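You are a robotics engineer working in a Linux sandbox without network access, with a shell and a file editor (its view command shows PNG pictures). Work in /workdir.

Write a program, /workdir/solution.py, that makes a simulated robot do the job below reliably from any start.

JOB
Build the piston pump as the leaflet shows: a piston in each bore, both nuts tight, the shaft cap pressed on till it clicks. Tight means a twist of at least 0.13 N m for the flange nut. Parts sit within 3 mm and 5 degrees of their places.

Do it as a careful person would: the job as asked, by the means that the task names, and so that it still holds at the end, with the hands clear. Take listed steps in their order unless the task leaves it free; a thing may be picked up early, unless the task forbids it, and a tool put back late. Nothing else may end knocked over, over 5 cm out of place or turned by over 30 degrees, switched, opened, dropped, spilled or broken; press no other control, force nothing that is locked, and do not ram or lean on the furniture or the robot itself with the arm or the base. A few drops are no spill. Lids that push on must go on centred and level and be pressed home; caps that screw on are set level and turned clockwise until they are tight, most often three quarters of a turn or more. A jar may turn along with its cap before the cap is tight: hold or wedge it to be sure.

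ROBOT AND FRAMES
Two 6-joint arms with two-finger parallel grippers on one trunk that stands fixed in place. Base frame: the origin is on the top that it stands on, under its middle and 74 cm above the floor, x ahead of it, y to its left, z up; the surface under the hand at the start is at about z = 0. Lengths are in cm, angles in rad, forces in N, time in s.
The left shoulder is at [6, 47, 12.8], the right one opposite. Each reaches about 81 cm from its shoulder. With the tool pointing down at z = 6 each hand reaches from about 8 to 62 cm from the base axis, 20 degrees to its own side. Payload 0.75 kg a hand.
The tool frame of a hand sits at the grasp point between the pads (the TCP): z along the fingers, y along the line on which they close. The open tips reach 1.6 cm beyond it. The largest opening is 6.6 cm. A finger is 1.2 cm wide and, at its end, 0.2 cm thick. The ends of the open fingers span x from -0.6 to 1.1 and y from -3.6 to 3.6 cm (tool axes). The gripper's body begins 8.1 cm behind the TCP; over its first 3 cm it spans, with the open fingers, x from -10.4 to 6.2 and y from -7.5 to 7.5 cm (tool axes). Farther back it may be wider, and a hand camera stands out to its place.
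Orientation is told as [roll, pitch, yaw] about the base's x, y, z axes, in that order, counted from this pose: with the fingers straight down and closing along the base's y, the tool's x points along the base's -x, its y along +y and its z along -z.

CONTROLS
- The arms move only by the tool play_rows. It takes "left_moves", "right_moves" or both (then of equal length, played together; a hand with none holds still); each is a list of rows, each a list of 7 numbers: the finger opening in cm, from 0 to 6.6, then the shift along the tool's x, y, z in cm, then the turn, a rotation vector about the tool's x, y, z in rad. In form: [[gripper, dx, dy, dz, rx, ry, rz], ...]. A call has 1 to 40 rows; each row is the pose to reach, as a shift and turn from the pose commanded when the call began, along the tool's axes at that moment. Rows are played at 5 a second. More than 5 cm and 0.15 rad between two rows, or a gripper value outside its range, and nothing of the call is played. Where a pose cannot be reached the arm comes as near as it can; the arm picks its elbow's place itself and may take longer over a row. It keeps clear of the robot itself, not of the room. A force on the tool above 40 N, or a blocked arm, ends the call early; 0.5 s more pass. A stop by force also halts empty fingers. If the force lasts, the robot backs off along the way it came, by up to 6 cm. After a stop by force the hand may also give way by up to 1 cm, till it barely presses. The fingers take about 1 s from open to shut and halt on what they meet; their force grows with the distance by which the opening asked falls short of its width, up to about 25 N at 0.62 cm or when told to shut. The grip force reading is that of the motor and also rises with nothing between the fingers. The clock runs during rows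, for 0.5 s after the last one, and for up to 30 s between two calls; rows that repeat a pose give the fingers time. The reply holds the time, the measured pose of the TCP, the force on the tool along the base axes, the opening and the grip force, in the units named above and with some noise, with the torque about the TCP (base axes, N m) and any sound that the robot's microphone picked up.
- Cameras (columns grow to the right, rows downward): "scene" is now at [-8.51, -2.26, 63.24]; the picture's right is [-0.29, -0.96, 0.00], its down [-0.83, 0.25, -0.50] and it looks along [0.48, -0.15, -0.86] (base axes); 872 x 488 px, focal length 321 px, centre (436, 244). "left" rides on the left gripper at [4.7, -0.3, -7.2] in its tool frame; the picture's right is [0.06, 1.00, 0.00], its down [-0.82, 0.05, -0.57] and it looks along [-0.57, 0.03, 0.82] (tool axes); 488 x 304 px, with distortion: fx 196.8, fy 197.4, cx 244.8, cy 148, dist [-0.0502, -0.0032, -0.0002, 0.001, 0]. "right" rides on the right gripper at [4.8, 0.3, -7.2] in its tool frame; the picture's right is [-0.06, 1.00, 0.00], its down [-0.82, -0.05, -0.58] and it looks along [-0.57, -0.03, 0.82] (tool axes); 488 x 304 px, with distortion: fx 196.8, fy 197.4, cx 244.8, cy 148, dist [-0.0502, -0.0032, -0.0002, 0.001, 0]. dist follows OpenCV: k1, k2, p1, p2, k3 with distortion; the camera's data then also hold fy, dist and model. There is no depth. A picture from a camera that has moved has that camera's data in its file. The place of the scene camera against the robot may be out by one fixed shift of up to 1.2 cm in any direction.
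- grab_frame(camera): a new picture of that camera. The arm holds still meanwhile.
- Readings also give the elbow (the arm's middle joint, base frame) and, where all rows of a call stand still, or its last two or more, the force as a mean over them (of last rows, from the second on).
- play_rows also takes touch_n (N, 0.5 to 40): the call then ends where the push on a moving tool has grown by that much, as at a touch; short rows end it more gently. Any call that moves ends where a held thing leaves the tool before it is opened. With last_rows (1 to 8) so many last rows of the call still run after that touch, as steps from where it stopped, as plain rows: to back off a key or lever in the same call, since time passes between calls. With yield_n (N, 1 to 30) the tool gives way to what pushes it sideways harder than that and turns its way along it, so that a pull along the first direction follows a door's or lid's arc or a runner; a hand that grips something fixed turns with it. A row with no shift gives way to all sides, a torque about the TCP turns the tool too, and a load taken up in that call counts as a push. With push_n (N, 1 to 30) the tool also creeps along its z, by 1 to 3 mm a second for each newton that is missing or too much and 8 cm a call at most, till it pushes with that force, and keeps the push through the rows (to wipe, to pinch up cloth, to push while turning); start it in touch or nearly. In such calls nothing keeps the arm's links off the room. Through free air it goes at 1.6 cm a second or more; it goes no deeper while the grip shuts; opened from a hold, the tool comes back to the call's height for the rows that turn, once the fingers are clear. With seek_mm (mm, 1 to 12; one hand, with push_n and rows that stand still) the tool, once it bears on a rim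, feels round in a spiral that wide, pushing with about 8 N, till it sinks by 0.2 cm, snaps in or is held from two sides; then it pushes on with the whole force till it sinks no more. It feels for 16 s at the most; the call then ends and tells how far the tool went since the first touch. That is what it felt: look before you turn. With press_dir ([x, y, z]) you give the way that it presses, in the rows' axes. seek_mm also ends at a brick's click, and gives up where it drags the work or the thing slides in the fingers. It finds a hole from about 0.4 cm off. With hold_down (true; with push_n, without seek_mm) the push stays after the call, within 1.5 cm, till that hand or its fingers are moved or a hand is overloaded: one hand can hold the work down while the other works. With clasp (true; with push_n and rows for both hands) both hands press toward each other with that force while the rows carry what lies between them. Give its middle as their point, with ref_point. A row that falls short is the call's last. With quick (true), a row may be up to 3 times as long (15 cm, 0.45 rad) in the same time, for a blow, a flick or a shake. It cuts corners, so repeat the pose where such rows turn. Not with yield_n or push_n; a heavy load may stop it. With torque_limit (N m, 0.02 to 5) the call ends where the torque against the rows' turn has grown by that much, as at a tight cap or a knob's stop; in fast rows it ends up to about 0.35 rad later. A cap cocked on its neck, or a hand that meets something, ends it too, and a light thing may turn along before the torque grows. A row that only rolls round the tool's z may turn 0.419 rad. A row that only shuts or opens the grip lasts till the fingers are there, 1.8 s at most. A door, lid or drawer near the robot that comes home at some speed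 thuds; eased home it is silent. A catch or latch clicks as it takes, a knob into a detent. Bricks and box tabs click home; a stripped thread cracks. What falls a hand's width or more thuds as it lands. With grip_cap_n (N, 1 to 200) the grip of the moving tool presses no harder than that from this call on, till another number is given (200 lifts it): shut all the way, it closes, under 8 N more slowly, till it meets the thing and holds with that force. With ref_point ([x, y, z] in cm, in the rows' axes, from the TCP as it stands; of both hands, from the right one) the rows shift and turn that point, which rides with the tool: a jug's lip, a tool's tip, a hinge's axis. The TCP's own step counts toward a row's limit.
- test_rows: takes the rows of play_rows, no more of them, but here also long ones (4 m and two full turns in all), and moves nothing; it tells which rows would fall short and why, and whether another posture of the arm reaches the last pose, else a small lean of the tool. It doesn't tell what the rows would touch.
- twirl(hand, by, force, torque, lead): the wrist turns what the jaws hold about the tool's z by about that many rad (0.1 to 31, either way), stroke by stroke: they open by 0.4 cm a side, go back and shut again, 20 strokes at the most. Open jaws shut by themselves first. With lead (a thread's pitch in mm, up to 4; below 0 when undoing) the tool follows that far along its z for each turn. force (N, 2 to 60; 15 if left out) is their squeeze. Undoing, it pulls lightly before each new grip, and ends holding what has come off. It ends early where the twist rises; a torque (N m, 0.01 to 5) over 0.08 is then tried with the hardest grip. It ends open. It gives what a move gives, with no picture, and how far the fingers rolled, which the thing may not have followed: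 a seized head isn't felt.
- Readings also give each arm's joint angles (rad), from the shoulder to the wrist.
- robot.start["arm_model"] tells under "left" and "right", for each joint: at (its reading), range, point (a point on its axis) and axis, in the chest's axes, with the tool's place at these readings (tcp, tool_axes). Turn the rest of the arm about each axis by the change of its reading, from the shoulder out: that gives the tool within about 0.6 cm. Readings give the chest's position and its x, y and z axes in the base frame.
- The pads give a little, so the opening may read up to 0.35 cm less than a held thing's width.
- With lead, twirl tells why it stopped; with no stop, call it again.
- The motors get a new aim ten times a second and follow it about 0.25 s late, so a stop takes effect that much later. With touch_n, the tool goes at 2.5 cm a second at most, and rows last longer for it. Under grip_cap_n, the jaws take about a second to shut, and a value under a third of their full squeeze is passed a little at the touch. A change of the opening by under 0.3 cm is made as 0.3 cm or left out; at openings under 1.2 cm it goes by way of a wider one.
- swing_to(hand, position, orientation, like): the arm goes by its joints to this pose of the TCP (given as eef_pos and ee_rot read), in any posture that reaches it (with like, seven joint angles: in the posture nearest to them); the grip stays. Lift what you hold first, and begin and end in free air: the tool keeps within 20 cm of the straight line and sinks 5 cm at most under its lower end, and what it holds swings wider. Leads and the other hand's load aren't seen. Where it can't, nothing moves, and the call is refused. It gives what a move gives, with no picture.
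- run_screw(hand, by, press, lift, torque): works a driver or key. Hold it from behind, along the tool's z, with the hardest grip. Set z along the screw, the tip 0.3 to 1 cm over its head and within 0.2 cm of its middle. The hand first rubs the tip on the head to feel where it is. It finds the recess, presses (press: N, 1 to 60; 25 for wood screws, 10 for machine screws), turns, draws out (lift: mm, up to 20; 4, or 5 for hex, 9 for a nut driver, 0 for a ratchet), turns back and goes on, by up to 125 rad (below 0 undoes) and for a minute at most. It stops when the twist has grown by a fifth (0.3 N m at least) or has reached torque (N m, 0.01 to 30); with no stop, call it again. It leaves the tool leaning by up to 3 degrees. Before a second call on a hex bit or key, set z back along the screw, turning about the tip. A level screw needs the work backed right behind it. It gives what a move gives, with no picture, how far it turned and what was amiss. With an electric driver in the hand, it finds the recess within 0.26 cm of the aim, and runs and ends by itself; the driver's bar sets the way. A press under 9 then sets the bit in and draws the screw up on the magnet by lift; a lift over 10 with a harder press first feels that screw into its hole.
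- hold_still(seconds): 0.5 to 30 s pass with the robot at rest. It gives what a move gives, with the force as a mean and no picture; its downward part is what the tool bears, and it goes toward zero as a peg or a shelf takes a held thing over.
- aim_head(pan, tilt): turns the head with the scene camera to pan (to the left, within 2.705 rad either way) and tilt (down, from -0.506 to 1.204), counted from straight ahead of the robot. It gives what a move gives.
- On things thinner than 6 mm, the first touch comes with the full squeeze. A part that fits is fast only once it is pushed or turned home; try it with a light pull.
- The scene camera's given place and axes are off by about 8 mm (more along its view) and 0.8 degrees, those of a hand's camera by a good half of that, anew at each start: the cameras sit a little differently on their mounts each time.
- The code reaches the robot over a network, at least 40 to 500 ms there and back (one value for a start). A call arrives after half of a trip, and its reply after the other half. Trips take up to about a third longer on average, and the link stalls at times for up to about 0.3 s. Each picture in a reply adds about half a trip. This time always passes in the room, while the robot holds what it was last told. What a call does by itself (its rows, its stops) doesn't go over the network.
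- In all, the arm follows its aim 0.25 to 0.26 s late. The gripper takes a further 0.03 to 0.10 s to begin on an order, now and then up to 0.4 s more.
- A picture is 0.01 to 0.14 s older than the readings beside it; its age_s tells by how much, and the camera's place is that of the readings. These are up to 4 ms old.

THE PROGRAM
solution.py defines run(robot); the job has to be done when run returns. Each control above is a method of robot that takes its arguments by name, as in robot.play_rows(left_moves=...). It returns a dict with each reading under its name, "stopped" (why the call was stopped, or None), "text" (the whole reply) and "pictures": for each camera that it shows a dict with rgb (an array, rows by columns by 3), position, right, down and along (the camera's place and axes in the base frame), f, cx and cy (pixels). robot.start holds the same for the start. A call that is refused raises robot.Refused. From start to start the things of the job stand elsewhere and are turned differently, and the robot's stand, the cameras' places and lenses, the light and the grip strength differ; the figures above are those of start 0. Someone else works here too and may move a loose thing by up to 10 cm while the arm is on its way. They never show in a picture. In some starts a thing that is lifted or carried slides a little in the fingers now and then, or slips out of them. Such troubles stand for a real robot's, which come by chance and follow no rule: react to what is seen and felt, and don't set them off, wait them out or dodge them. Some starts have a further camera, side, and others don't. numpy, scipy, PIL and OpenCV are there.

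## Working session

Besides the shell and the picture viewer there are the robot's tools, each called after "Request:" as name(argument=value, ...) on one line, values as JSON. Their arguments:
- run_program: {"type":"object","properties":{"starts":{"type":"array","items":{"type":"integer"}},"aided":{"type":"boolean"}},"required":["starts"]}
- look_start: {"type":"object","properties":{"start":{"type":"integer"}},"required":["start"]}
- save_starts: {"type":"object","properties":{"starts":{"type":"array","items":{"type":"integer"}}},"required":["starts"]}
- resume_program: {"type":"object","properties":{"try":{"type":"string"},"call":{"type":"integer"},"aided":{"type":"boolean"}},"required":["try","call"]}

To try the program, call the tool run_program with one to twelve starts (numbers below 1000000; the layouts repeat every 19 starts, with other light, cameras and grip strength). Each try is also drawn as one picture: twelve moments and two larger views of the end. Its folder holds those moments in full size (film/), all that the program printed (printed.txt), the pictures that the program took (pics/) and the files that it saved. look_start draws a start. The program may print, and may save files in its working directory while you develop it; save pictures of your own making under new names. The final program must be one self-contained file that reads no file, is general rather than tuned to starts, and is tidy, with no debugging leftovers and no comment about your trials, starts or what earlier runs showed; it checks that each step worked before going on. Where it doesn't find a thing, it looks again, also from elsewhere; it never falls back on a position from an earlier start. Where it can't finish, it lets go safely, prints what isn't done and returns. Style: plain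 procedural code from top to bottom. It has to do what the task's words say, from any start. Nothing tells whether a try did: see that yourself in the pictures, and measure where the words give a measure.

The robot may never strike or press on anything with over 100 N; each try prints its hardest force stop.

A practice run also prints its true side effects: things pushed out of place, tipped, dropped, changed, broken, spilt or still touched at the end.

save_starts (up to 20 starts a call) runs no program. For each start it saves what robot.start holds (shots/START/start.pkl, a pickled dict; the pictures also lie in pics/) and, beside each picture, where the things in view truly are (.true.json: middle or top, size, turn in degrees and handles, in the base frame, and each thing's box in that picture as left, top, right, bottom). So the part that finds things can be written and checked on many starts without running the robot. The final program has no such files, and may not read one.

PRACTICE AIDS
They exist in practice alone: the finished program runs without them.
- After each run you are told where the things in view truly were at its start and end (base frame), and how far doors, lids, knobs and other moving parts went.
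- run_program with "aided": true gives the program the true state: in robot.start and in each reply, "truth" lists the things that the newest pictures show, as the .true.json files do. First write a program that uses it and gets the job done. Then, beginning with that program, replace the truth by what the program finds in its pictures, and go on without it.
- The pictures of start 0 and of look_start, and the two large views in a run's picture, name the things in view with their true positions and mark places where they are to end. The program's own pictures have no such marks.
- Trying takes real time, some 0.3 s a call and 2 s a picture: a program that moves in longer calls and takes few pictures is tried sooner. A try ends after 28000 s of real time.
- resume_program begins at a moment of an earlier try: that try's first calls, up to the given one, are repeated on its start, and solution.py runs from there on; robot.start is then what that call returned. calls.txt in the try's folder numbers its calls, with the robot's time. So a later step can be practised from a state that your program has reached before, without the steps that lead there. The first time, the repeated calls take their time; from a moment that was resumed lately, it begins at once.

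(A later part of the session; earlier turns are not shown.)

```bash
cd /workdir/dev; cat src/h_special.py src/i_main.py src/f_search.py
```

```text
# ---------------------------------------------------------------- pistons, nuts and cap

STROKE = TURN / 6
DROP_PER_STROKE = 0.025
TIGHT = 0.24
ROLL = np.eye(6)[5]


def check_seats(hand, seats, home=False):
    """Sees how high each of these parts stands in its seat."""
    view = look(hand)
    for name, seat in seats.items():
        if not find_on_seat(view, name, seat, home):
            raise Mishap(name)


def press(seats, beyond):
    """Presses one or two parts with the fingertips until they are home or this far beyond. Gives the height that is left:
    from above, touch tells that better than sight."""
    names = list(seats)
    seat, tops = seats[names[0]], tops_of(names)
    home = seat_pose(seat)[2, 3] + part_of(names[0]).height
    middle, across = tops.mean(0), tops[-1] - tops[0]
    headings = np.arctan2(across[1], across[0]) + TURN / 4 + np.arange(0, TURN, TURN / (2 if len(names) == 2 else 16))
    opening = STRADDLE if 'bearing' in seats else max(0.3, norm(across) - 0.25)
    hand, (tool, _) = easiest([[tool_pose((*middle[:2], z + 0.4), heading, tilt) @ frame(-TIP) for z in (middle[2], home)]
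                               for heading in headings for tilt in TILTS], 3.2, opening, names)
    tips = TIP + (0.4 * (lean_of(tool @ POINTING_DOWN) > 0.1), 0, 0.1)

    def over(points, height):
        pose = tool.copy()
        pose[:3, 3] = (*points.mean(0)[:2], points[:, 2].max() + height) - tool[:3, :3] @ tips
        return pose
    ARMS[hand]['opening'] = opening
    travel(hand, over(tops, 3.4))
    check_seats(hand, seats)
    if not all(is_seated(name, seats[name]) for name in names):
        return np.inf
    use_trim(hand, 'press', kind_of(names[0]))
    doubt = max(0, tops[:, 2].max() - tops_of(names)[:, 2].max())
    dive(hand, over(tops_of(names), doubt + 1.3), tips)
    refit_round(look(hand), seat)
    line_up(hand, over(tops_of(names), doubt + 0.5), tips, 0.1)
    homes = np.array(places_of(names)) if kind_of(names[0]) == 'piston' else tops_of(names)
    homes[:, 2] = home - beyond
    left = push_down(hand, over(homes, 0), tips, 4.2) - beyond
    slide(hand, raised(pose_of(hand), tops[:, 2].max() + 3.4 - moved(pose_of(hand), tips)[2]), 1.0)
    loosen_pump()
    check_seats(hand, seats, left < 0.5)
    return left


def press_in(seats, clicks=0):
    """Brings one or two push-fit parts into their seats and presses them home, with as many clicks as they should give."""
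    clicks += STATE['clicks']
    for attempt in range(6):
        for name, seat in seats.items():
            install(name, seat)
        try:
            if press(seats, 0.6 * (STATE['clicks'] < clicks)) < 0.25 + 0.05 * attempt and STATE['clicks'] >= clicks:
                break
        except Mishap as mishap:
            recover(mishap.args[0])
    else:
        raise Stuck(f'the {name} does not go home')
    for name, seat in seats.items():
        place_body(name, seat.carrier, seat.pose, IN_PLACE * PLAY['shaft'])
    if 'shaft' in seats:
        fit(look(STATE['busy']), 'shaft')


def fit_pistons(numbers):
    """The loose retainer tips if one piston is pushed into it alone. So the first two are stood on opposite holes and
    pressed in together; they then hold the retainer for the others."""
    release = 4.0 if len(numbers) == 2 else 2.1
    press_in({f'piston {number + 1}': Seat('barrel', upright(*polar(BORE_CIRCLE, number * TURN / 7), 1.1), 4.3, release)
              for number in numbers})


def is_tight(hand, end):
    """Turns on in small steps until the twist stays high, or the nut's corners begin to force the jaws apart."""
    arm, twists, width = ARMS[hand], [0, 0], ARMS[hand]['width']
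    while arm['command'][5] < end + 0.3:
        reply = send(hand, [arm['command'] + 0.03 * ROLL] * 2)
        twists.append(abs(np.dot(reply[hand + '_wrist_torque'], pose_of(hand)[:3, 2])))
        width = min(width, arm['width'])
        if min(twists[-3:]) > TIGHT or arm['width'] > width + 0.045:
            return np.mean(twists[-3:]) > 0.16 and max(twists[-3:]) > TIGHT
        if len(twists) > 6 and np.mean(twists[-4:]) < 0.09:
            break
    return False


def run_nut(name, hand, first, angle):
    """Screws a nut down by rolling the wrist to and fro, and tells whether it got tight. The jaws begin open round it."""
    arm, nut, lag = ARMS[hand], BODIES[name]['pose'], np.array([0, 0, -0.1])
    widest = part_of(name).width + 0.15 + 0.6 * lean_of(first @ POINTING_DOWN)

    def goal():
        return raised(pose_of('base') @ first, nut[2, 3])

    def stroke_start():
        q = motor_angles(hand, frame(lag) @ goal())
        return q + (leads(hand, q)[1] + arm['trim']['angles']) * (1 - ROLL)
    start = stroke_start()
    send(hand, [start + angle * ROLL])
    for _ in range(48):
        lag = np.clip(lag + 0.5 * miss(hand, goal(), TIP * (0, 0, 1)), -0.7, 0.7)
        set_grip(hand, 0)
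        if not part_of(name).width - 0.25 < arm['width'] < widest:
            return False
        angles = np.linspace(angle, STROKE, 2 + int((STROKE - angle) / (0.1 if nut[2, 3] < 5.4 else 0.22)))[1:]
        if send(hand, [start + turned * ROLL for turned in angles], torque_limit=0.13)['stopped']:
            return is_tight(hand, start[5] + STROKE)
        if arm['width'] > widest:
            return False
        nut[2, 3], arm['opening'] = max(5.2, nut[2, 3] - DROP_PER_STROKE), 2.6
        end, start, angle = arm['command'], stroke_start(), 0
        send(hand, [end, start + STROKE * ROLL, start])
    return False


def check_nut(hand, name):
    view = look(hand)
    refit_round(view, Seat('base', None, 0))
    loosen(name, (0.03, 0.03, 0.03, 0.005, 0.005, 0.25))
    if not track(view, name, (0.05, 0.05, 0.4, 0.02, 0.02, 0.2)):
        raise Mishap(name)


def tighten(name, side):
    """The fingers have room for a sixth of a turn only, facing the housing and leaning a little away from it.
    At the edge of its reach the hand also has to lean aside, and then grips higher to stay off the nut's flange."""
    stud = pose_of('base') @ upright(side * STUD, 0, 0.4, np.pi * (side > 0))
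    starts = [raised(stud, np.clip(0.8 * np.hypot(away, aside) - 0.06, 0, 0.25)) @ frame(rotation=(aside, -away, 0))
              @ tool_pose((0, 0, 0), heading + STROKE / 2) @ frame(-TIP * (0, 0, 1))
              for away, aside, heading in grid((0.08, 0, 0.16, 0.3), (0, -0.1, 0.1, -0.2, 0.2), (0, -0.15, 0.15, -0.3, 0.3))
              if aside or not heading]
    hand, (first, _) = easiest([[raised(start, 5.2), raised(start, 5.2) @ upright(yaw=STROKE)] for start in starts],
                               3.3, 2.6, [name], 0.3)
    first = inv(pose_of('base')) @ raised(first, -5.2)
    facing = yaw_of(first @ upright(yaw=STROKE / 2))

    def above(height, angle):
        return raised(pose_of('base') @ first, BODIES[name]['pose'][2, 3] + height) @ upright(yaw=angle)
    ARMS[hand]['opening'] = 2.8
    travel(hand, above(4.0, STROKE / 2))
    check_nut(hand, name)
    angle = (facing - yaw_of(BODIES[name]['pose']) + 0.08) % STROKE - 0.08
    use_trim(hand, 'turn', name)
    dive(hand, above(1.8, angle), TIP)
    line_up(hand, above(0.05, angle), TIP, 0.12)
    tight = run_nut(name, hand, first, angle)
    BODIES[name]['pose'] = upright(side * STUD, 0, BODIES[name]['pose'][2, 3], yaw_of(relative(hand, 'base')[0]) + STROKE / 2)
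    let_go(hand, 2.8, 3.5)
    check_nut(hand, name)
    return tight and BODIES[name]['pose'][2, 3] < 5.6


def fit_nut(name, side):
    for _ in range(16):
        if not on_pump(name):
            install(name, Seat('base', upright(side * STUD, 0, 5.2), 1.8, 1.1))
        try:
            if tighten(name, side):
                return
        except Mishap as mishap:
            recover(mishap.args[0])
    raise Stuck(f'{name} does not get tight')




# ---------------------------------------------------------------- the job

def nearer_stud():
    """The side of the base whose stud is nearer to the nuts."""
    return 1 if 'nut 1' not in BODIES or relative('nut 1', 'base')[0][0, 3] > 0 else -1


def fit_nuts():
    side = nearer_stud()
    fit_nut('nut 1', side)
    fit_nut('nut 2', -side)


STEPS = [
    ('valve plate', install, 'valve plate', Seat('base', upright(z=4.0), 1.6)),
    ('barrel', install, 'barrel', Seat('base', upright(z=4.6), 1.0)),
    ('collar', install, 'collar', Seat('barrel', upright(z=4.0), 1.0)),
    ('retainer', install, 'retainer', Seat('barrel', upright(z=4.9), 0.5)),
    *[(f'piston in bore {numbers[0] + 1}', fit_pistons, numbers) for numbers in ((0, 3), (5,), (1,), (4,), (6,), (2,))],
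    ('shaft', press_in, {'shaft': Seat('barrel', upright(z=1.0), 4.4, 0.1)}),
    ('thrust plate', install, 'thrust plate', Seat('barrel', upright(z=5.85), 5.95)),
    ('bearing', press_in, {'bearing': Seat('barrel', upright(z=6.4), 5.4, 4.3)}),
    ('housing', install, 'housing', Seat('base', upright(z=4.0), 7.0)),
    ('nuts', fit_nuts),
    ('cap', press_in, {'cap': Seat('barrel', upright(z=10.25), 1.55, 0.25)}, 1),
]


def clear_hands():
    """Sets down what is still held and takes both hands away from the work."""
    for arm in ARMS.values():
        if arm['held']:
            recover(arm['held'])
    if STATE['busy']:
        park(STATE['busy'])


def run(robot):
    begin(robot)
    done = 0
    try:
        look_round()
        for _, action, *arguments in STEPS:
            action(*arguments)
            done += 1
    except Exception as trouble:
        print(f'Stopped by {trouble!r}. Not done:', ', '.join(step[0] for step in STEPS[done:]))
    try:
        clear_hands()
    except Exception as trouble:
        print(f'The hands could not be cleared: {trouble!r}')
# ---------------------------------------------------------------- looking round

# Places to look from: distance from the shoulder, and angle toward the middle.
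LOOKOUTS = ((24, 15), (24, 55), (24, 90), (40, 62), (42, 38), (42, 14))
MORE_LOOKOUTS = ((38, 85), (30, 115), (30, -20), (52, 55), (54, 25))
HIGH = 36
FLAT = (0.3, 0.3, 0.05, 0.015, 0.015, 0.1)
LEANING = (0.4, 0.4, 0.8, 0.15, 0.15, 0.1)
LEANS = {'valve plate': (0, 0.35, 0.7), 'retainer': (0, 0.35, 0.7), 'thrust plate': (0, 0.35, 0.7),
         'piston': (1.51, 1.2, 0), 'shaft': (TURN / 4, 1.3, 0)}


def lookout(hand, distance, degrees):
    shoulder = ARMS[hand]['shoulder']
    heading = -np.sign(shoulder[1]) * np.radians(degrees)
    position = (*shoulder[:2] + polar(min(distance, 42), heading), HIGH)
    return tool_pose(position, heading, np.clip((distance - 30) / 45, 0, 0.55))


def look_at(point, height, turn=0.0):
    """Takes a picture of a place from about this high over it, with the hand that has the better view."""
    solids, points, choices = obstacles(), hull_points(OPEN), []
    for hand in HANDS:
        heading = bearing_from(hand, point) + turn
        for back, tilt, more in grid(np.arange(-3, 37, 3), TILTS, (0, 8)):
            tool = tool_pose(point + (*polar(-back, heading), height + more), heading, tilt)
            _, down, ahead = moved(inv(tool @ MOUNTS[hand]), point)
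            cost = 0.1 * np.hypot(down, ahead) + 4 * abs(np.arctan2(down, ahead) + 0.2) + tilt + 0.4 * (hand != STATE['busy'])
            if not choices or cost < min(choices, key=lambda choice: choice[0])[0]:
                choices.append((cost + awkwardness(hand, tool, 0, points, solids), hand, tool))
    _, hand, tool = min(choices, key=lambda choice: choice[0])
    ARMS[hand]['opening'] = OPEN
    travel(hand, tool)
    return look(hand)


def views_of_leads(names, tried):
    """Closer pictures of the places where something like these things was seen, while the things are missing."""
    while True:
        leads = [(merit, name, *point) for merit, name, point in STATE['leads']
                 if name in names and name not in BODIES and not is_near(point, tried, 5) and not is_taken(point, name)]
        if not leads or len(tried) > 11:
            return
        _, name, *point = max(leads)
        tried.append(np.array(point))
        yield look_at(tried[-1], 24 if name in PAINTED else 16)


def views_round(point, names):
    """Pictures of a place and its surroundings, and then of all the table."""
    tried = []
    for offset in ((0, 0), (9, 0), (-9, 0), (0, 12), (0, -12)) if point is not None else ():
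        yield look_at(point * (1, 1, 0) + (*offset, 0), 24)
        yield from views_of_leads(names, tried)
    for hand in sorted(HANDS, key=lambda hand: hand != STATE['busy']):
        for place in MORE_LOOKOUTS + LOOKOUTS:
            yield from views_of_leads(names, tried)
            travel(hand, lookout(hand, *place))
            yield look(hand)


def unexplained(view, height):
    """The view without the edges of known things, and without all that stands higher than this or hides it."""
    size, eye = view['valid'].shape, pose_of(view['camera'])[:3, 3]
    points = on_plane(view, np.mgrid[1.5:size[0]:4, 1.5:size[1]:4][::-1].reshape(2, -1).T, height)
    solids = np.concatenate([obstacles()[1:], solids_of([view['hand'] + ' fingers'], np.eye(4))])
    free = in_work_area(points, 4) & (norm((points - eye)[:, :2], axis=1) < 1.3 * eye[2])
    free &= ~np.concatenate([hidden(some, eye, solids, 0, 0.1) for some in np.array_split(points, 8)])
    mask = cv2.resize(free.reshape(-1, int(np.ceil((size[1] - 1.5) / 4))).astype(np.uint8), size[::-1])
    for name in filter(shape_of, BODIES):
        edges, pose = visible_edges(view, name)[0], relative(name, view['camera'])[0]
        edges = np.vstack([edges, edges - (0, 0, 1.2 * (name in PAINTED), 0, 0, 0)])
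        dashes = np.stack([project(view, moved(pose, edges[:, :3] + reach * edges[:, 3:])) for reach in (-0.45, 0.45)], 1)
        cv2.polylines(mask, dashes.round().astype(np.int32), False, 0, 3)
    return {**view, 'fields': {0: view['fields'][0] * mask[..., None]}}


def corners_of(name):
    return np.vstack(pieces_of(shape_of_kind(name), 'edge'))[:, :3]


def leaning(name, lean):
    """A part's pose when it leans this much with its middle over the origin, and the edges that it then shows from above."""
    pose = frame(rotation=(0, lean, 0)) @ upright(z=-part_of(name).height / 2)
    place_body(name, None, pose, np.zeros(6))
    eye = moved(inv(pose), np.array([0, 0, 50]))
    edges, own = edges_of(name, eye), solids_of([name], pose)
    drop_body(name)
    pose = raised(pose, -moved(pose, corners_of(name))[:, 2].min())
    edges = edges[~hidden(edges[:, :3], eye, own, 0.08, -0.01)]
    edges = carried(pose, edges if lean > 1 else circles_of(edges))
    edges = edges[np.abs(edges[:, 5]) < 0.8]
    gaps, spread = norm(edges[:, None, :2] - edges[:, :2], axis=2), [0]
    while len(spread) < 45 and gaps[spread].min(0).max() > 0.2:
        spread.append(gaps[spread].min(0).argmax())
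    return pose, edges[spread]


def yellowness(colours):
    return (colours[..., 0] - colours[..., 2]) / (colours[..., 0] + colours[..., 2] + 20)


def piston_colours(view, pose, spots):
    """From 0 to 1: how clearly the picture shows a white streak that ends in a brass head at each spot."""
    marks = moved(pose, np.vstack([grid((0,), (0, -1, 1), (0.4, 1.2, 2.0, 2.8)), (0, 0, 3.8), (0, 0, 4.4)]))
    image = cv2.GaussianBlur(view['image'], (0, 0), 1.0)
    colours = np.concatenate([sample(image, project(view, seen_at(view, marks, some)))
                              for some in np.array_split(spots, 1 + len(spots) // 9000)])
    white = colours[:, :12].min(2).reshape(-1, 3, 4)
    streak = np.clip((white[:, 0] - white[:, 1:].max(1)) / 45, -1, 1).mean(1)
    return np.clip(streak, 0, 1) * np.clip(yellowness(colours[:, 12:]).mean(1) / 0.42, 0, 1) ** 2


def facing(view, lean, spots):
    """From 0 to 1: how well a leaning part would face the camera at each spot. Seen edge on, any line would do for it."""
    foot, top = seen_at(view, np.array([(0, 0, 0), about_y(lean * (lean < 1))[:, 2]]), spots).transpose(1, 0, 2)
    return np.clip(((foot - top) * foot).sum(1) / norm(foot, axis=1) * 5 - 2.8, 0, 1)


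def fallen_guesses(view, name, near=None):
    """Poses in which a part may have come to rest, the likeliest first."""
    found = []
    for heights in ((0, 1.2), (3, 4)):
        bare = unexplained(view, heights[-1] + 0.7)
        busy = cv2.blur((norm(bare['fields'][0], axis=2) > 0.7).astype(np.float32), (19, 19))[::2, ::2] > 0.12
        for lean in LEANS.get(kind_of(name), (0, 0.4, TURN / 4)):
            pose, edges = leaning(name, lean)
            yaws = np.arange(0, TURN, TURN / (28 if lean > 1 else 18 if lean > 0.5 else 10)) if lean else [0]
            # A slim part stands only on the bare table, and shows no more than a small circle, which any speck resembles.
            stands = kind_of(name) in SLIM and not lean
            for height in {0} & {*heights} if stands else heights:
                points = on_plane(view, 2 * np.argwhere(busy)[:, ::-1], height + edges[:, 2].mean()) - (0, 0, edges[:, 2].mean())
                points = points if near is None else points[norm((points - near)[:, :2], axis=1) < 3.5]
                if not len(points):
                    continue
                spots = np.c_[np.repeat(points, len(yaws), 0), np.tile(yaws, len(points))]
                coloured = kind_of(name) == 'piston' and not stands
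                likeness = piston_colours(view, pose, spots) if coloured else facing(view, lean, spots)
                spots, likeness = spots[likeness > 0.2], likeness[likeness > 0.2]
                scores = agreement(bare, edges, spots, 1.0) * np.sqrt(likeness) - 0.22 * stands
                for _ in range(4):
                    if scores.max(initial=0) > 0.12:
                        spot = spots[scores.argmax()]
                        found.append((scores.max() - 0.02 * height - 0.05 * abs(np.sin(2 * lean)), upright(*spot) @ pose))
                        scores[norm(spots[:, :2] - spot[:2], axis=1) < 1.5] = 0
    return sorted(found, key=lambda guess: -guess[0])


def middle_of(name, pose):
    return moved(pose, np.array([0, 0, part_of(name).height / 2]))


def about_middle(name, doubt):
    pose = pose_of(name)
    return about(inv(pose) @ frame(middle_of(name, pose)), doubt)


def enter_fallen(name, pose, doubt):
    place_body(name, None, pose, np.full(6, 1e-3))
    loosen(name, about_middle(name, doubt))
    loosen(name, (0, 0, 0, 0, 0, 0.1 * (part_of(name).symmetry < ROUND)))


def could_rest(name, pose):
    """Whether a fitted pose is near the seat that it was tried on, or else on something and not inside it."""
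    if BODIES[name]['parent']:
        return abs((pose - pose_of(name))[2, 3]) < 0.7
    return -0.35 < clearance(moved(pose, corners_of(name)), obstacles([name])) < 0.7


def choose_place(view, name, places, least):
    """Enters a part that is missing at the likeliest of some places, if the picture shows it at any of them.
    Each place is a function that enters the part, with its arguments and a weight."""
    best, bar, before = None, 7, evidence(view)
    for weight, place, *arguments in places:
        place(name, *arguments)
        found = best_fit(view, name)
        if found['merit'] > least and found['share'] > 0.25:
            score = weight * (evidence_with(view, name, found) - before)
            if score > bar and could_rest(name, pose_of(view['camera']) @ found['pose']):
                best, bar = (place, arguments, found), score + 2
        drop_body(name)
    if best:
        place, arguments, found = best
        place(name, *arguments)
        take_in(name, view['camera'], found['pose'], found['cov'])
    return best is not None


def splines(view, end):
    """How much one end of the lying shaft (-1 its foot, 1 its top) looks splined: more streaky than the plain part next
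    to it, and with another gleam."""
    pose = inv(camera_of(view)) @ pose_of('shaft')
    across = np.cross(pose[:3, 2], middle_of('shaft', pose))
    offsets = np.outer(np.linspace(-0.6, 0.6, 13), across / norm(across))
    outer, inner = (sample(view['image'].mean(2), project(view, moved(pose, axis)[:, None] + offsets)).mean(0)
                    for axis in (grid((0,), (0,), 5.4 + end * reach + np.linspace(-0.4, 0.4, 5)) for reach in (3.7, 1.9)))
    step = min(np.abs(outer[2:-2] - inner[k:k + 9]).mean() for k in range(5))
    return step + 2 * (np.abs(np.diff(outer, 2)).mean() - np.abs(np.diff(inner, 2)).mean())


def orient_shaft(views):
    if sum(splines(view, 1) - splines(view, -1) for view in views) > 0:
        enter_fallen('shaft', pose_of('shaft') @ frame((0, 0, 10.8), (np.pi, 0, 0)), FLAT)


def find_fallen(view, name, point):
    """Enters a part that lies near a point in a close picture: flat on what is under it, or else leaning anyhow."""
    edges = np.vstack(pieces_of(shape_of_kind(name), 'edge'))
    edges, guesses, flat, askew = edges[edges[:, 2] > 0], fallen_guesses(view, name, point), [], []
    for score, pose in guesses[:10]:
        spun = [pose @ upright(yaw=spin) for spin in np.arange(0, TURN / part_of(name).symmetry, 0.08)]
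        pose = max(spun, key=lambda turned: agreement(view, carried(turned, edges), np.zeros((1, 4)), 1.0)[0])
        if score > 0.6 * guesses[0][0]:
            askew.append((0.7 if kind_of(name) in SLIM else 0.9, enter_fallen, pose, LEANING))
            if abs(np.sin(2 * lean_of(pose))) < 0.2 and abs(clearance(moved(pose, corners_of(name)), obstacles())) < 0.3:
                flat.append((1, enter_fallen, pose, FLAT))
    return choose_place(view, name, flat + askew, 0.42)


def hunt(view, name, tried, least):
    """Looks for a part that has fallen. It counts as found when two close pictures from different sides agree."""
    guesses = fallen_guesses(view, name)[:20]
    for score, pose in guesses:
        point = middle_of(name, pose)
        if score > min(0.25, max(least, 0.9 * guesses[0][0])) and not is_near(point, tried, 3):
            tried.append(point)
            views = []
            for turn in (0, 0.9, -0.9):
                views.append(look_at(point, 8, turn))
                survey(views[-1])
                if name in BODIES and track(views[-1], name, about_middle(name, FLAT if kind_of(name) in SLIM else LEANING)):
                    if name == 'shaft' and has_toppled(name):
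                        orient_shaft(views)
                    return True
                lose(name)
                if not find_fallen(views[-1], name, point):
                    break
    lose(name)
    return False


def shows_brass(view, seat):
    """In outline, the head of a piston that is home hardly differs from its empty hole. In colour it does."""
    head = moved(relative(seat.carrier, view['camera'])[0] @ seat.pose, grid((-0.25, 0.25), (-0.25, 0.25), (4.7,)))
    colours = sample(view['image'], project(view, head)[None])[0]
    return yellowness(colours).min() > 0.15 and colours[:, 0].min() > 80


def find_on_seat(view, name, seat, home=False):
    """Looks for a part that is home or, unless it must be, at any height on the way there. Near the top it may lean."""
    if name in BODIES:
        lose(name)
    refit_round(view, seat)
    top = seat.gate - 0.3
    places = [(1, place_body, seat.carrier, seat.pose, SEATED)]
    for height in () if home else np.linspace(0, top, 1 + int(np.ceil(top)))[1:]:
        doubt = GUIDED if seat.release and height < top else PERCHED
        places.append((0.8, place_body, seat.carrier, raised(seat.pose, height), doubt))
    if name == 'bearing' and not home:
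        places.append((0.7, place_body, seat.carrier, raised(seat.pose, top - 0.2), WEDGED))
    if not choose_place(view, name, places, 0.4) and kind_of(name) == 'piston' and shows_brass(view, seat):
        place_body(name, seat.carrier, seat.pose, SEATED)
    return name in BODIES


def rack_of(name):
    return next((rack for rack, parts in RACKS.items() if name in parts), None)


def vacancies(name):
    """The places on a part's rack that are made for its kind and are not known to be taken."""
    rack = rack_of(name)
    taken = [BODIES[other]['pose'][:3, 3] for other in children(rack)]
    return [frame(position) for other, position in RACKS[rack].items()
            if kind_of(other) == kind_of(name) and not is_near(np.array(position), taken, 1)]


def find(name, seat=None, doubtful=()):
    """Finds a thing that is missing: one that was not seen yet, was moved, or has fallen. Doubtful places and faint
    likenesses are left for a second round."""
    rack, last = rack_of(name), STATE['last_seen'].get(name)
    for tried, least in ((list(doubtful), 0.25), ([], 0.14)):
        if seat and last is not None and is_near(last, [seat_pose(seat)[:3, 3]], 5):
            top = seat_pose(seat)[:3, 3] + (0, 0, part_of(name).height)
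            if any(find_on_seat(look_at(top, seat.gate + 4, turn), name, seat) for turn in (0, 0.8)):
                return
        for view in views_round(last, (name, rack)):
            survey(view)
            if name in BODIES:
                return
            places = [(1, place_body, rack, pose, IN_RACK) for pose in vacancies(name)] if rack in BODIES else []
            if places and choose_place(view, name, places, 0.55):
                return
            if (rack in BODIES or name not in (*STATE['stock'], *PAINTED)) and hunt(view, name, tried, least):
                STATE['stock'].discard(name)
                return
    raise Stuck(f'the {name} was not found')


def look_round():
    """Finds the base, the racks, the loose parts and the leaflet."""
    views = []
    for hand in HANDS:
        fit(view_of(hand, STATE['robot'].start['pictures'][hand]), hand + ' fingers')
        start = pose_of(hand)
        rising = [within_reach(hand, raised(start, height)) for height in np.linspace(0, max(1, HIGH - start[2, 3]), 6)[1:]]
        follow(hand, timed(hand, through([ARMS[hand]['q'], *rising, motor_angles(hand, lookout(hand, 26, 0))]), 3.0))
        get_in_step(hand)
    for hand in HANDS:
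        for place in LOOKOUTS:
            follow(hand, timed(hand, through([ARMS[hand]['q'], motor_angles(hand, lookout(hand, *place))]), 3.0))
            views.append(look(hand))
            survey(views[-1])
        follow(hand, timed(hand, through([ARMS[hand]['q'], motor_angles(hand, lookout(hand, 26, 0))]), 3.0))
    if 'base' not in BODIES:
        find('base')
        views.append(look_at(pose_of('base')[:3, 3], 30))
    face_base(views)
    find_leaflet(views)
    for name in LANDMARKS:
        if name not in BODIES:
            find(name)
```

```bash
cd /workdir/dev; cat src/a_geometry.py src/b_arm.py
```

```text
"""Assembles the piston pump with two arms and their hand cameras.

Every thing has an edge model. Fitting these models to the pictures feeds one Kalman filter, which holds the poses
of the things together with the errors of the arms and cameras. Lengths are in cm, angles in rad.
"""
from collections import namedtuple

import cv2
import numpy as np
from scipy.spatial.transform import Rotation

HANDS = ('left', 'right')
ARMS = {}
BODIES = {}
STATE = {}
TURN = 2 * np.pi
inv = np.linalg.inv
norm = np.linalg.norm


class Mishap(Exception):
    """The part that it names is not where it should be, and has to be found again."""


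class Stuck(Exception):
    """The job cannot go on."""


# ---------------------------------------------------------------- poses

def frame(position=(0, 0, 0), rotation=(0, 0, 0)):
    pose = np.eye(4)
    pose[:3, :3] = cv2.Rodrigues(np.array(rotation, float))[0]
    pose[:3, 3] = position
    return pose


def upright(x=0.0, y=0.0, z=0.0, yaw=0.0):
    return frame((x, y, z), (0, 0, yaw))


def raised(pose, height):
    return upright(z=height) @ pose


def twist(pose):
    return np.r_[pose[:3, 3], Rotation.from_matrix(pose[:3, :3]).as_rotvec()]


def adjoint(pose):
    turn = pose[:3, :3]
    return np.block([[turn, np.cross(pose[:3, 3], turn.T).T], [np.zeros((3, 3)), turn]])


def moved(pose, points):
    return points @ pose[:3, :3].T + pose[:3, 3]


def carried(pose, edges):
    return np.c_[moved(pose, edges[:, :3]), edges[:, 3:] @ pose[:3, :3].T]


def yaw_of(pose):
    return np.arctan2(pose[1, 0], pose[0, 0])


def lean_of(pose):
    return np.arccos(np.clip(pose[2, 2], -1, 1))


def levelled(pose):
    return upright(*pose[:3, 3], yaw_of(pose))


def wrapped(angle, period=TURN):
    return (angle + period / 2) % period - period / 2


def grid(xs, ys, zs):
    return np.stack(np.meshgrid(xs, ys, zs), -1).reshape(-1, 3)


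def polar(radius, angle):
    return radius * np.cos(angle), radius * np.sin(angle)


# ---------------------------------------------------------------- shapes
# A shape is a list of pieces: ('edge', points with tangents), ('wall', an upright cylinder whose outline depends
# on the view) and ('solid', the faces of a convex volume, which hides edges and is kept clear of).

FACES = 22


def ring(radius, z, x=0.0, y=0.0, start=0.0, end=TURN):
    count = int(np.clip(max(radius, 1.3) * (end - start) / 0.3, 6, 44))
    angle = start + (end - start) * (np.arange(count) + 0.5) / count
    cos, sin = np.cos(angle), np.sin(angle)
    return [('edge', np.c_[x + radius * cos, y + radius * sin, z + 0 * cos, -sin, cos, 0 * cos])]


def line(first, last, spacing=0.6):
    first, span = np.array(first, float), np.subtract(last, first)
    count = int(np.clip(norm(span) / spacing, 3, 28))
    share = (np.arange(count)[:, None] + 0.5) / count
    return [('edge', np.c_[first + share * span, np.tile(span / norm(span), (count, 1))])]


def outline(corners, z):
    return [piece for k in range(len(corners)) for piece in line((*corners[k - 1], z), (*corners[k], z))]


def solid(faces):
    faces = np.array(faces, float)
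    return [('solid', np.resize(faces / norm(faces[:, :3], axis=1, keepdims=True), (FACES, 4)))]


def prism(angles, reaches, bottom, top, x=0.0, y=0.0):
    cos, sin = np.cos(angles), np.sin(angles)
    return solid([*np.c_[cos, sin, 0 * cos, reaches + x * cos + y * sin], (0, 0, 1, top), (0, 0, -1, -bottom)])


def cuboid(length, width, bottom, top, x=0.0, y=0.0):
    return prism(np.arange(4) * TURN / 4, np.array([length, width, length, width]) / 2, bottom, top, x, y)


def block(length, width, bottom, top, x=0.0, y=0.0):
    corners = [(x + a * length / 2, y + b * width / 2) for a, b in ((-1, -1), (1, -1), (1, 1), (-1, 1))]
    return outline(corners, top) + cuboid(length, width, bottom, top, x, y)


def rod(radius, bottom, top, x=0.0, y=0.0):
    return [('wall', (x, y, radius, bottom, top))] + prism(np.arange(20) * TURN / 20, radius * 0.99, bottom, top, x, y)


def disc(radius, bottom, top, x=0.0, y=0.0):
    return rod(radius, bottom, top, x, y) + ring(radius, top, x, y) + ring(radius, bottom, x, y)


def washer(inner, outer, height):
    """A disc that can be seen through: its solid is made of eight wedges."""
    flanks = np.array([np.pi, -0.26, 0, 0.26, TURN * 5 / 16, -TURN * 5 / 16])
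    wedges = [prism(k * TURN / 8 + flanks, np.array([-inner, *[0.99 * outer] * 3, 0, 0]), 0, height) for k in range(8)]
    return sum(wedges, [piece for piece in disc(outer, 0, height) if piece[0] != 'solid']) + ring(inner, height)


def seven_holes(radius, z):
    return [piece for k in range(7) for piece in ring(radius, z, *polar(BORE_CIRCLE, k * TURN / 7))]


def kidney(first, last, z):
    return (ring(BORE_CIRCLE - 0.265, z, start=first, end=last) + ring(BORE_CIRCLE + 0.265, z, start=first, end=last)
            + ring(0.265, z, *polar(BORE_CIRCLE, first), first - np.pi, first)
            + ring(0.265, z, *polar(BORE_CIRCLE, last), last, last + np.pi))


def flange(bottom, top):
    bend = np.arccos((4.0 - 1.6) / STUD)
    pieces = []
    for z in (bottom, top):
        for side, base in ((1, 0.0), (-1, np.pi)):
            pieces += ring(1.6, z, side * STUD, 0, base - bend, base + bend)
            pieces += ring(4.0, z, 0, 0, base + bend, base + np.pi - bend)
            for flank in (base + bend, base - bend):
                x, y = polar(1.6, flank)
                pieces += line((*polar(4.0, flank), z), (side * STUD + x, y, z))
    half = np.array([-bend, -0.8, -0.4, 0, 0.4, 0.8, bend, 1.45, 1.69])
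    angles = np.r_[half, half + np.pi]
    return pieces + prism(angles, np.maximum(4.0, STUD * np.abs(np.cos(angles)) + 1.6) - 0.03, bottom, top)


def fingers(opening):
    pieces = []
    for side in (1, -1):
        y = opening / 2
        pieces += line((0.915, side * (y + 0.299), 1.4), (1.505, side * (y + 1.616), -1.6), 0.22)
        pieces += line((0.0, side * (y - 0.009), 1.628), (0.75, side * (y + 0.007), 1.66), 0.15)
        pieces += line((-0.195, side * (y + 0.019), 1.4), (-2.318, side * (y + 0.605), -4.4), 0.22)
        pieces += solid([(0, 0, 1, 1.6), (0, 0, -1, 7.0), (1, 0, 0.197, 1.17), (-1, 0, 0.366, 0.69),
                         (0, -side, -0.101, -y - 0.18), (0, side, 0.439, y + 0.89)])
        pieces += cuboid(2.6, 2.5, -7.0, -2.6, 1.3, side * (y + 1.7))
    return pieces


STUD = 6.8
BORE_CIRCLE = 2.1
PISTON_SOCKETS = [(-6, -2), (-2, -2), (2, -2), (6, -2), (-4, 2), (0, 2), (4, 2)]
HEXAGON = [polar(0.98, (k + 0.5) * TURN / 6) for k in range(6)]
SHAPES = {
    'base': block(22, 12, 0, 1.2) + flange(1.2, 4.0) + rod(0.79, 4.0, 5.5) + ring(0.66, 5.6)
    + [piece for x in (-1, 1) for piece in rod(0.49, 4.0, 6.9, x * STUD) + ring(0.41, 7.0, x * STUD)
       + cuboid(1.5, 2.0, 1.2, 2.8, x * 2.1, -4.2) + ring(0.75, 1.3, x * 10, 5) + ring(0.75, 1.3, x * 10, -5)],
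    'plate rack': block(25, 8, 0, 1.2) + [piece for x in (-8.5, 0, 8.5) for piece in rod(1.3, 1.2, 2.4, x)[1:]],
    'piston rack': block(17, 8.4, 0, 1.2) + [piece for at in PISTON_SOCKETS for piece in block(2.4, 2.4, 1.2, 3, *at)],
    'shaft rack': block(16, 9, 0, 1.2) + block(3.2, 3.2, 1.2, 4, 5.5, 2.2),
    'valve plate': disc(2.88, 0, 0.6) + ring(0.91, 0.6) + kidney(0.35, np.pi - 0.35, 0.6) + kidney(0.35 - np.pi, -0.35, 0.6),
    'barrel': disc(2.88, 0, 3.97) + rod(1.0, 4, 5) + ring(1.0, 5) + ring(0.87, 5) + seven_holes(0.6, 3.97),
    'collar': disc(1.49, 0, 0.9) + rod(1.25, 0.9, 1.4) + ring(1.25, 1.4) + ring(1.09, 1.4),
    'retainer': washer(1.325, 2.88, 0.4) + seven_holes(0.61, 0.4),
    'piston': disc(0.79, 4.27, 4.7) + rod(0.52, 3.5, 4.27) + ring(0.48, 3.45) + disc(0.545, 0.03, 3.04),
    'shaft': rod(0.79, 0.1, 10.7) + ring(0.72, 10.78) + ring(0.75, 0.05),
    'thrust plate': disc(2.88, 0, 0.6) + ring(0.91, 0.6),
    'bearing': disc(1.74, 0, 1.1) + ring(0.87, 1.1) + ring(1.12, 1.1) + ring(1.43, 1.1),
    'housing': flange(0, 1.2) + disc(3.58, 1.2, 7.8) + disc(2.39, 7.8, 9.8) + ring(0.95, 9.8)
    + ring(0.54, 1.2, STUD) + ring(0.54, 1.2, -STUD),
    'nut': rod(1.09, 0, 0.2) + ring(1.09, 0.2) + ring(0.5, 1.4) + prism(np.arange(6) * TURN / 6, 0.84, 0, 1.4)
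    + outline(HEXAGON, 1.4) + [piece for corner in HEXAGON for piece in line((*corner, 0.3), (*corner, 1.3))],
    'cap': disc(1.09, 0, 1.9),
    'leaflet': [piece for x in (-21, 21) for piece in line((x, 0, 0), (x, 15.3, 26.4), 1.5)]
    + line((-21, 0, 0.1), (21, 0, 0.1), 1.5) + line((-21, 15.3, 26.4), (21, 15.3, 26.4), 1.5)
    + solid([(1, 0, 0, 21), (-1, 0, 0, 21), (0, 0, -1, 0), (0, 0, 1, 26.5), (0, -26.4, 15.3, 0), (0, 26.5, 3.7, 511)]),
}
# The flanks of lying steel mirror the table, so that it looks slimmer than it is.
SLIM = {'piston': rod(0.33, 0.03, 3.1) + ring(0.33, 0.03) + rod(0.5, 3.5, 4.27) + rod(0.76, 4.27, 4.7) + ring(0.76, 4.7),
        'shaft': disc(0.47, 0.1, 10.7)}
RACKS = {
    'plate rack': {'valve plate': (-8.5, 0, 2.4), 'retainer': (0, 0, 2.4), 'thrust plate': (8.5, 0, 2.4)},
    'piston rack': {f'piston {k + 1}': (*at, 1.2) for k, at in enumerate(PISTON_SOCKETS)},
    'shaft rack': {'collar': (-5.5, 2.2, 1.2), 'bearing': (0, 2.0, 1.2), 'shaft': (5.5, 2.2, 1.2),
                   'nut 1': (-5.5, -2.6, 1.2), 'nut 2': (-0.5, -2.6, 1.2), 'cap': (4.5, -2.8, 1.2)},
}
# A part's width between the pads, the height at which they pinch it, how far the fingertips reach past that, the
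# opening to come with, its own height, and how many turned poses of it look the same.
Part = namedtuple('Part', 'width pinch depth opening height symmetry')
ROUND = 42
PARTS = {'valve plate': Part(5.76, 0.35, 0.25, 6.6, 0.6, 2), 'barrel': Part(5.76, 3.1, 0.9, 6.6, 5.0, 7),
         'collar': Part(2.98, 0.6, 0.35, 4.0, 1.4, ROUND), 'retainer': Part(5.76, 0.2, 0.4, 6.6, 0.4, 7),
         'piston': Part(1.38, 4.48, 1.25, 3.0, 4.7, ROUND), 'shaft': Part(1.58, 7.4, 1.1, 2.8, 10.8, ROUND),
         'thrust plate': Part(5.76, 0.3, 0.4, 6.6, 0.6, ROUND), 'bearing': Part(3.48, 0.65, 0.4, 4.5, 1.1, ROUND),
         'housing': Part(4.78, 9.0, 0.8, 6.2, 9.8, 2), 'nut': Part(1.68, 0.9, 0.5, 2.8, 1.4, 6),
         'cap': Part(2.18, 1.3, 0.7, 3.2, 1.9, ROUND)}


def kind_of(name):
    return name.rstrip(' 1234567')


def part_of(name):
    return PARTS[kind_of(name)]


def pieces_of(shape, kind):
    return [data for sort, data in shape if sort == kind]


# ---------------------------------------------------------------- arm geometry

LOWEST = np.array([-2.95, -1.70, 0.10, -2.95, 0.15, -2.92])
HIGHEST = np.array([2.95, 1.17, 3.00, 2.95, 2.15, 2.92])
POINTING_DOWN = np.diag([-1.0, 1.0, -1.0, 1.0])


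def about_y(angle):
    cos, sin = np.cos(angle), np.sin(angle)
    return np.array([[cos, 0, sin], [0, 1, 0], [-sin, 0, cos]])


def about_z(angle):
    cos, sin = np.cos(angle), np.sin(angle)
    return np.array([[cos, -sin, 0], [sin, cos, 0], [0, 0, 1]])


def links(hand, q):
    """The tool's pose at these joint angles, with a point on each joint's axis and the axes."""
    upper = about_z(q[0]) @ about_y(q[1])
    fore = upper @ about_y(q[2]) @ about_z(q[3])
    tool = np.eye(4)
    tool[:3, :3] = fore @ about_y(q[4]) @ about_z(q[5])
    shoulder = ARMS[hand]['shoulder']
    elbow = shoulder + upper @ (6, 0, 30)
    wrist = elbow + 30 * fore[:, 2]
    tool[:3, 3] = wrist + 20 * tool[:3, 2]
    return (tool, np.array([shoulder, shoulder, elbow, wrist, wrist, wrist]),
            np.array([(0, 0, 1), upper[:, 1], upper[:, 1], fore[:, 2], fore[:, 1], tool[:3, 2]]))


def joints_for(hand, tool):
    wrist = tool[:3, 3] - 20 * tool[:3, 2] - ARMS[hand]['shoulder']
    upper, crank = np.hypot(6, 30), np.arctan2(6, 30)
    bend = np.arccos(np.clip((wrist @ wrist - upper ** 2 - 900) / (60 * upper), -1, 1))
    waist = np.arctan2(wrist[1], wrist[0])
    rise = np.arctan2(np.hypot(*wrist[:2]), wrist[2]) - np.arctan2(30 * np.sin(bend), upper + 30 * np.cos(bend))
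    rest = (about_z(waist) @ about_y(rise + bend)).T @ tool[:3, :3]
    return np.array([waist, rise - crank, bend + crank, np.arctan2(rest[1, 2], rest[0, 2]),
                     np.arccos(np.clip(rest[2, 2], -1, 1)), np.arctan2(rest[2, 1], -rest[2, 0])])


def in_range(q, margin=0.0):
    return bool(np.all(q > LOWEST + margin) and np.all(q < HIGHEST - margin) and q[2] > 0.45 + margin)


def error_terms(q):
    """How the eight error parameters (six offsets, and the sag of shoulder and elbow) show in the joints."""
    terms = np.eye(6, 8)
    terms[2, 7] = np.sin(q[1] + q[2]) - 0.8
    terms[1, 6] = np.sin(q[1] + 0.2) + 0.6 * terms[2, 7] - 0.4
    return terms


def true_tool(hand, q):
    """Where the tool truly is when the motors read q."""
    arm = ARMS[hand]
    tool = links(hand, q + error_terms(q) @ arm['errors'][:8])[0]
    return frame(arm['errors'][8:11]) @ tool @ frame(arm['errors'][11:14], arm['errors'][14:])


def motor_angles(hand, tool):
    """What the motors must read for the tool to be truly at this pose."""
    errors = ARMS[hand]['errors']
    q = joints_for(hand, frame(-errors[8:11]) @ tool @ inv(frame(errors[11:14], errors[14:])))
    return q - error_terms(q) @ errors[:8]


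def tool_pose(position, heading, tilt=0.0):
    """The tool at a position, its camera looking along the heading, its fingers tilted that way from straight down."""
    return upright(*position, heading) @ frame(rotation=(0, -tilt, 0)) @ POINTING_DOWN


def bearing_from(hand, point):
    shoulder = ARMS[hand]['shoulder']
    return np.arctan2(point[1] - shoulder[1], point[0] - shoulder[0])


def range_from(hand, point):
    return norm(point[:2] - ARMS[hand]['shoulder'][:2])


# ---------------------------------------------------------------- the filter

SLOT = 6
DRIFT = np.array([0.06, 0.06, 0.06, 0.003, 0.003, 0.003])
ARM_DOUBT = np.r_[0.015, 0.015, 0.015, 0.03, 0.03, 0.03, 0.008, 0.008, 0.6, 0.6, 0.6, DRIFT]
MOUNT_DOUBT = (0.3, 0.3, 0.55, 0.006, 0.006, 0.006)
MOUNTS = {'left': frame((4.76, -0.28, -7.15), (-0.4898, -0.4619, 1.4594)),
          'right': frame((4.76, 0.29, -7.15), (-0.4686, -0.4981, 1.5740))}


def new_slot(size):
    used = len(STATE['cov'])
    STATE['cov'] = np.pad(STATE['cov'], (0, size))
    return slice(used, used + size)


def forget(slot, doubt):
    STATE['cov'][slot, :] = 0
    STATE['cov'][:, slot] = 0
    STATE['cov'][slot, slot] = np.diag(np.square(doubt))


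def about(pose, doubt):
    """A doubt that is given in a frame which is placed relative to a body."""
    return adjoint(pose) * doubt


def loosen(name, doubt):
    slot, spread = BODIES[name]['slot'], np.diag(doubt) if np.ndim(doubt) == 1 else doubt
    STATE['cov'][slot, slot] += spread @ spread.T


def place_body(name, parent, pose, doubt):
    """Enters a body, or enters it anew, at a pose relative to its parent: another body, a hand or the room (None)."""
    slot = BODIES[name]['slot'] if name in BODIES else STATE['spare'].pop() if STATE['spare'] else new_slot(SLOT)
    BODIES[name] = {'parent': parent, 'pose': pose, 'slot': slot}
    forget(slot, doubt)


def pose_of(name):
    if name is None:
        return np.eye(4)
    if name in ARMS:
        return true_tool(name, ARMS[name]['q'])
    return pose_of(BODIES[name]['parent']) @ BODIES[name]['pose']


def sensitivity(name):
    """How a body's pose in the room changes with the filter's state."""
    if name is None:
        return np.zeros((6, len(STATE['cov'])))
    if name in BODIES:
        result = sensitivity(BODIES[name]['parent'])
        result[:, BODIES[name]['slot']] += adjoint(pose_of(name))
        return result
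    arm = ARMS[name]
    terms = error_terms(arm['q'])
    _, points, axes = links(name, arm['q'] + terms @ arm['errors'][:8])
    result = sensitivity(None)
    result[:, arm['slot']] = np.c_[np.c_[np.cross(points, axes), axes].T @ terms, np.eye(6, 3), adjoint(pose_of(name))]
    return result


def relative(name, other):
    """A body's pose as seen from another, how that changes with the state, and its covariance."""
    pose = pose_of(name)
    change = adjoint(inv(pose)) @ (sensitivity(name) - sensitivity(other))
    return inv(pose_of(other)) @ pose, change, change @ STATE['cov'] @ change.T + 1e-9 * np.eye(6)


def take_in(name, other, pose, cov):
    """Updates the filter with a better pose and covariance of one body relative to another."""
    _, change, prior = relative(name, other)
    gain = STATE['cov'] @ change.T @ inv(prior)
    for _ in range(3):
        step = gain @ twist(inv(pose_of(name)) @ pose_of(other) @ pose)
        for arm in ARMS.values():
            arm['errors'] = arm['errors'] + step[arm['slot']]
        for body in BODIES.values():
            body['pose'] = body['pose'] @ frame(step[body['slot']][:3], step[body['slot']][3:])
    result = STATE['cov'] - gain @ (prior - cov) @ gain.T
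    STATE['cov'] = (result + result.T) / 2


def let_drift(hand, keep):
    """The part of an arm's error that its model does not explain fades and is renewed as the arm moves."""
    arm = ARMS[hand]
    slot = slice(arm['slot'].stop - SLOT, arm['slot'].stop)
    arm['errors'][-SLOT:] *= keep
    STATE['cov'][slot, :] *= keep
    STATE['cov'][:, slot] *= keep
    STATE['cov'][slot, slot] += np.diag((1 - keep ** 2) * DRIFT ** 2)


def read_tool(reply, hand):
    turn = Rotation.from_euler('xyz', reply[hand + '_ee_rot']).as_rotvec()
    return frame(reply[hand + '_eef_pos'], turn) @ POINTING_DOWN


def note(reply):
    for hand, arm in ARMS.items():
        q = joints_for(hand, read_tool(reply, hand))
        let_drift(hand, np.exp(-0.002 - norm(q - arm['q']) / 0.5))
        arm['q'], arm['width'] = q, reply[hand + '_width']
    sounds = reply['text'].partition('heard:')[2]
    STATE['clicks'] += 'click' in sounds or 'snap' in sounds
    return reply


def begin(robot):
    start = robot.start
    BODIES.clear()
    STATE.update(robot=robot, cov=np.zeros((0, 0)), spare=[], clicks=0, busy=None, last_seen={}, leads=[], aimed=None,
                 shunned=[], stock={'barrel', 'housing', *(part for parts in RACKS.values() for part in parts)})
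    for hand in HANDS:
        arm = ARMS[hand] = {'shoulder': np.round(np.add(start['chest position'], start['arm_model'][hand]['point'][1]), 1),
                            'errors': np.zeros(len(ARM_DOUBT)), 'slot': new_slot(len(ARM_DOUBT)), 'trims': {},
                            'width': start[hand + '_width'], 'opening': OPEN, 'held': None, 'in step': False}
        tool = read_tool(start, hand)
        arm['q'] = arm['command'] = joints_for(hand, tool)
        arm['camera shift'] = start['pictures'][hand]['position'] - (tool @ MOUNTS[hand])[:3, 3]
        forget(arm['slot'], ARM_DOUBT)
        place_body(hand + ' camera', hand, MOUNTS[hand], MOUNT_DOUBT)
        place_body(hand + ' fingers', hand, np.eye(4), np.full(6, 1e-4))


# ---------------------------------------------------------------- moving

OPEN = 6.6
# How far a command has to lead its joint to lower or to raise the angle, and how that grows with the arm's reach.
LEAD = np.array([[-4, -32, -14, -4, -5, -4], [4, -2, 1, 4, 6, 4]]) / 1000
LEAD_PER_CM = np.array([[0, -0.85, 0, 0, 0, 0], [0, -0.4, 0, 0, 0, 0]]) / 1000
ROWS_PER_CALL = 28


def rows_through(hand, commands, openings):
    """Pairs of opening and joint command, with steps that are too long for a row split up."""
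    steps, last = [], ARMS[hand]['command']
    for opening, q in zip(openings, commands):
        change = twist(inv(links(hand, last)[0]) @ links(hand, q)[0])
        longest_turn = 0.4 if np.array_equal(q[:5], last[:5]) else 0.135
        count = 1 + int(max(norm(change[:3]) / 4.5, norm(change[3:]) / longest_turn))
        steps += [(opening, between) for between in np.linspace(last, q, count + 1)[1:]]
        last = q
    return steps


def has_let_slip(hand):
    arm = ARMS[hand]
    return arm['held'] and arm['width'] < part_of(arm['held']).width - 0.7


def send(hand, commands, openings=(), **options):
    """Plays joint commands as rows. The first rows may have openings of their own; the others have the arm's."""
    arm = ARMS[hand]
    steps = rows_through(hand, commands, [*openings] + [arm['opening']] * len(commands))
    while True:
        batch, steps = steps[:ROWS_PER_CALL], steps[ROWS_PER_CALL:]
        back = inv(links(hand, arm['command'])[0])
        rows = [[float(opening), *twist(back @ links(hand, q)[0]).tolist()] for opening, q in batch]
        reply = note(STATE['robot'].play_rows(**{hand + '_moves': rows}, **options))
        arm['command'] = arm['q'] if reply['stopped'] else batch[-1][1]
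        arm['in step'] &= not reply['stopped'] and 'out of reach' not in reply['text']
        if has_let_slip(hand):
            raise Mishap(arm['held'])
        if reply['stopped'] or not steps:
            return reply


def leads(hand, q):
    """The leads that lower, hold and raise each joint's angle in this posture."""
    lower, higher = LEAD + LEAD_PER_CM * (range_from(hand, links(hand, q)[1][3]) - 35)
    return np.array([lower, (lower + higher) / 2, higher])


def follow(hand, path, trim=0.0, **options):
    """Runs through joint angles, with each command leading its joint by what friction takes in that direction."""
    rest, way, commands = ARMS[hand]['q'], np.ones(6, int), []
    for q in path:
        going = np.abs(q - rest) > 0.0008
        way, rest = np.where(going, 2 * (q > rest), way), np.where(going, q, rest)
        commands.append(q + leads(hand, q)[way, np.arange(6)] + trim)
    return send(hand, commands, **options)


def timed(hand, path, speed):
    """Resamples a dense joint path into rows of at most that many cm, easing in and out."""
    tools = [links(hand, q)[0] for q in path]
    steps = np.array([twist(inv(a) @ b) for a, b in zip(tools, tools[1:])])
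    lengths = np.maximum(norm(steps[:, :3], axis=1) / speed, norm(steps[:, 3:], axis=1) / 0.095)
    along = np.r_[0, np.cumsum(lengths + 1e-9)]
    count = int(np.ceil(along[-1] + min(1.4, along[-1] * 0.7)))
    pace = np.minimum(1, 0.45 * np.minimum(np.arange(count) + 1, np.arange(count, 0, -1)))
    marks = np.cumsum(pace) / pace.sum() * along[-1]
    return np.array([np.interp(marks, along, column) for column in np.transpose(path)]).T


def straight(hand, first, last):
    """Joint angles along a straight line between two true poses of the tool."""
    change = twist(inv(first) @ last)
    count = 2 + int(max(norm(change[:3]), norm(change[3:]) * 15))
    return [motor_angles(hand, first @ frame(change[:3] * k, change[3:] * k)) for k in np.linspace(0, 1, count)]


def slide(hand, tool, speed=2.0):
    return follow(hand, timed(hand, straight(hand, pose_of(hand), tool), speed))


def set_grip(hand, opening):
    ARMS[hand]['opening'] = opening
    return send(hand, [ARMS[hand]['command']] * 2)


def get_in_step(hand):
    """Rows count from the commanded pose, which is known only roughly after a stop. A swing sets it exactly."""
    arm = ARMS[hand]
    if arm['in step']:
        return
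    q = np.clip(arm['q'], LOWEST, HIGHEST) - (0, 0.02, 0, 0, 0, 0)
    goal = links(hand, q)[0] @ POINTING_DOWN
    try:
        reply = note(STATE['robot'].swing_to(
            hand=hand, position=goal[:3, 3].tolist(), like=np.insert(q, 2, 0).tolist(),
            orientation=Rotation.from_matrix(goal[:3, :3]).as_euler('xyz').tolist()))
    except STATE['robot'].Refused:
        return
    arm['command'], arm['in step'] = arm['q'] if reply['stopped'] else q, not reply['stopped']
```

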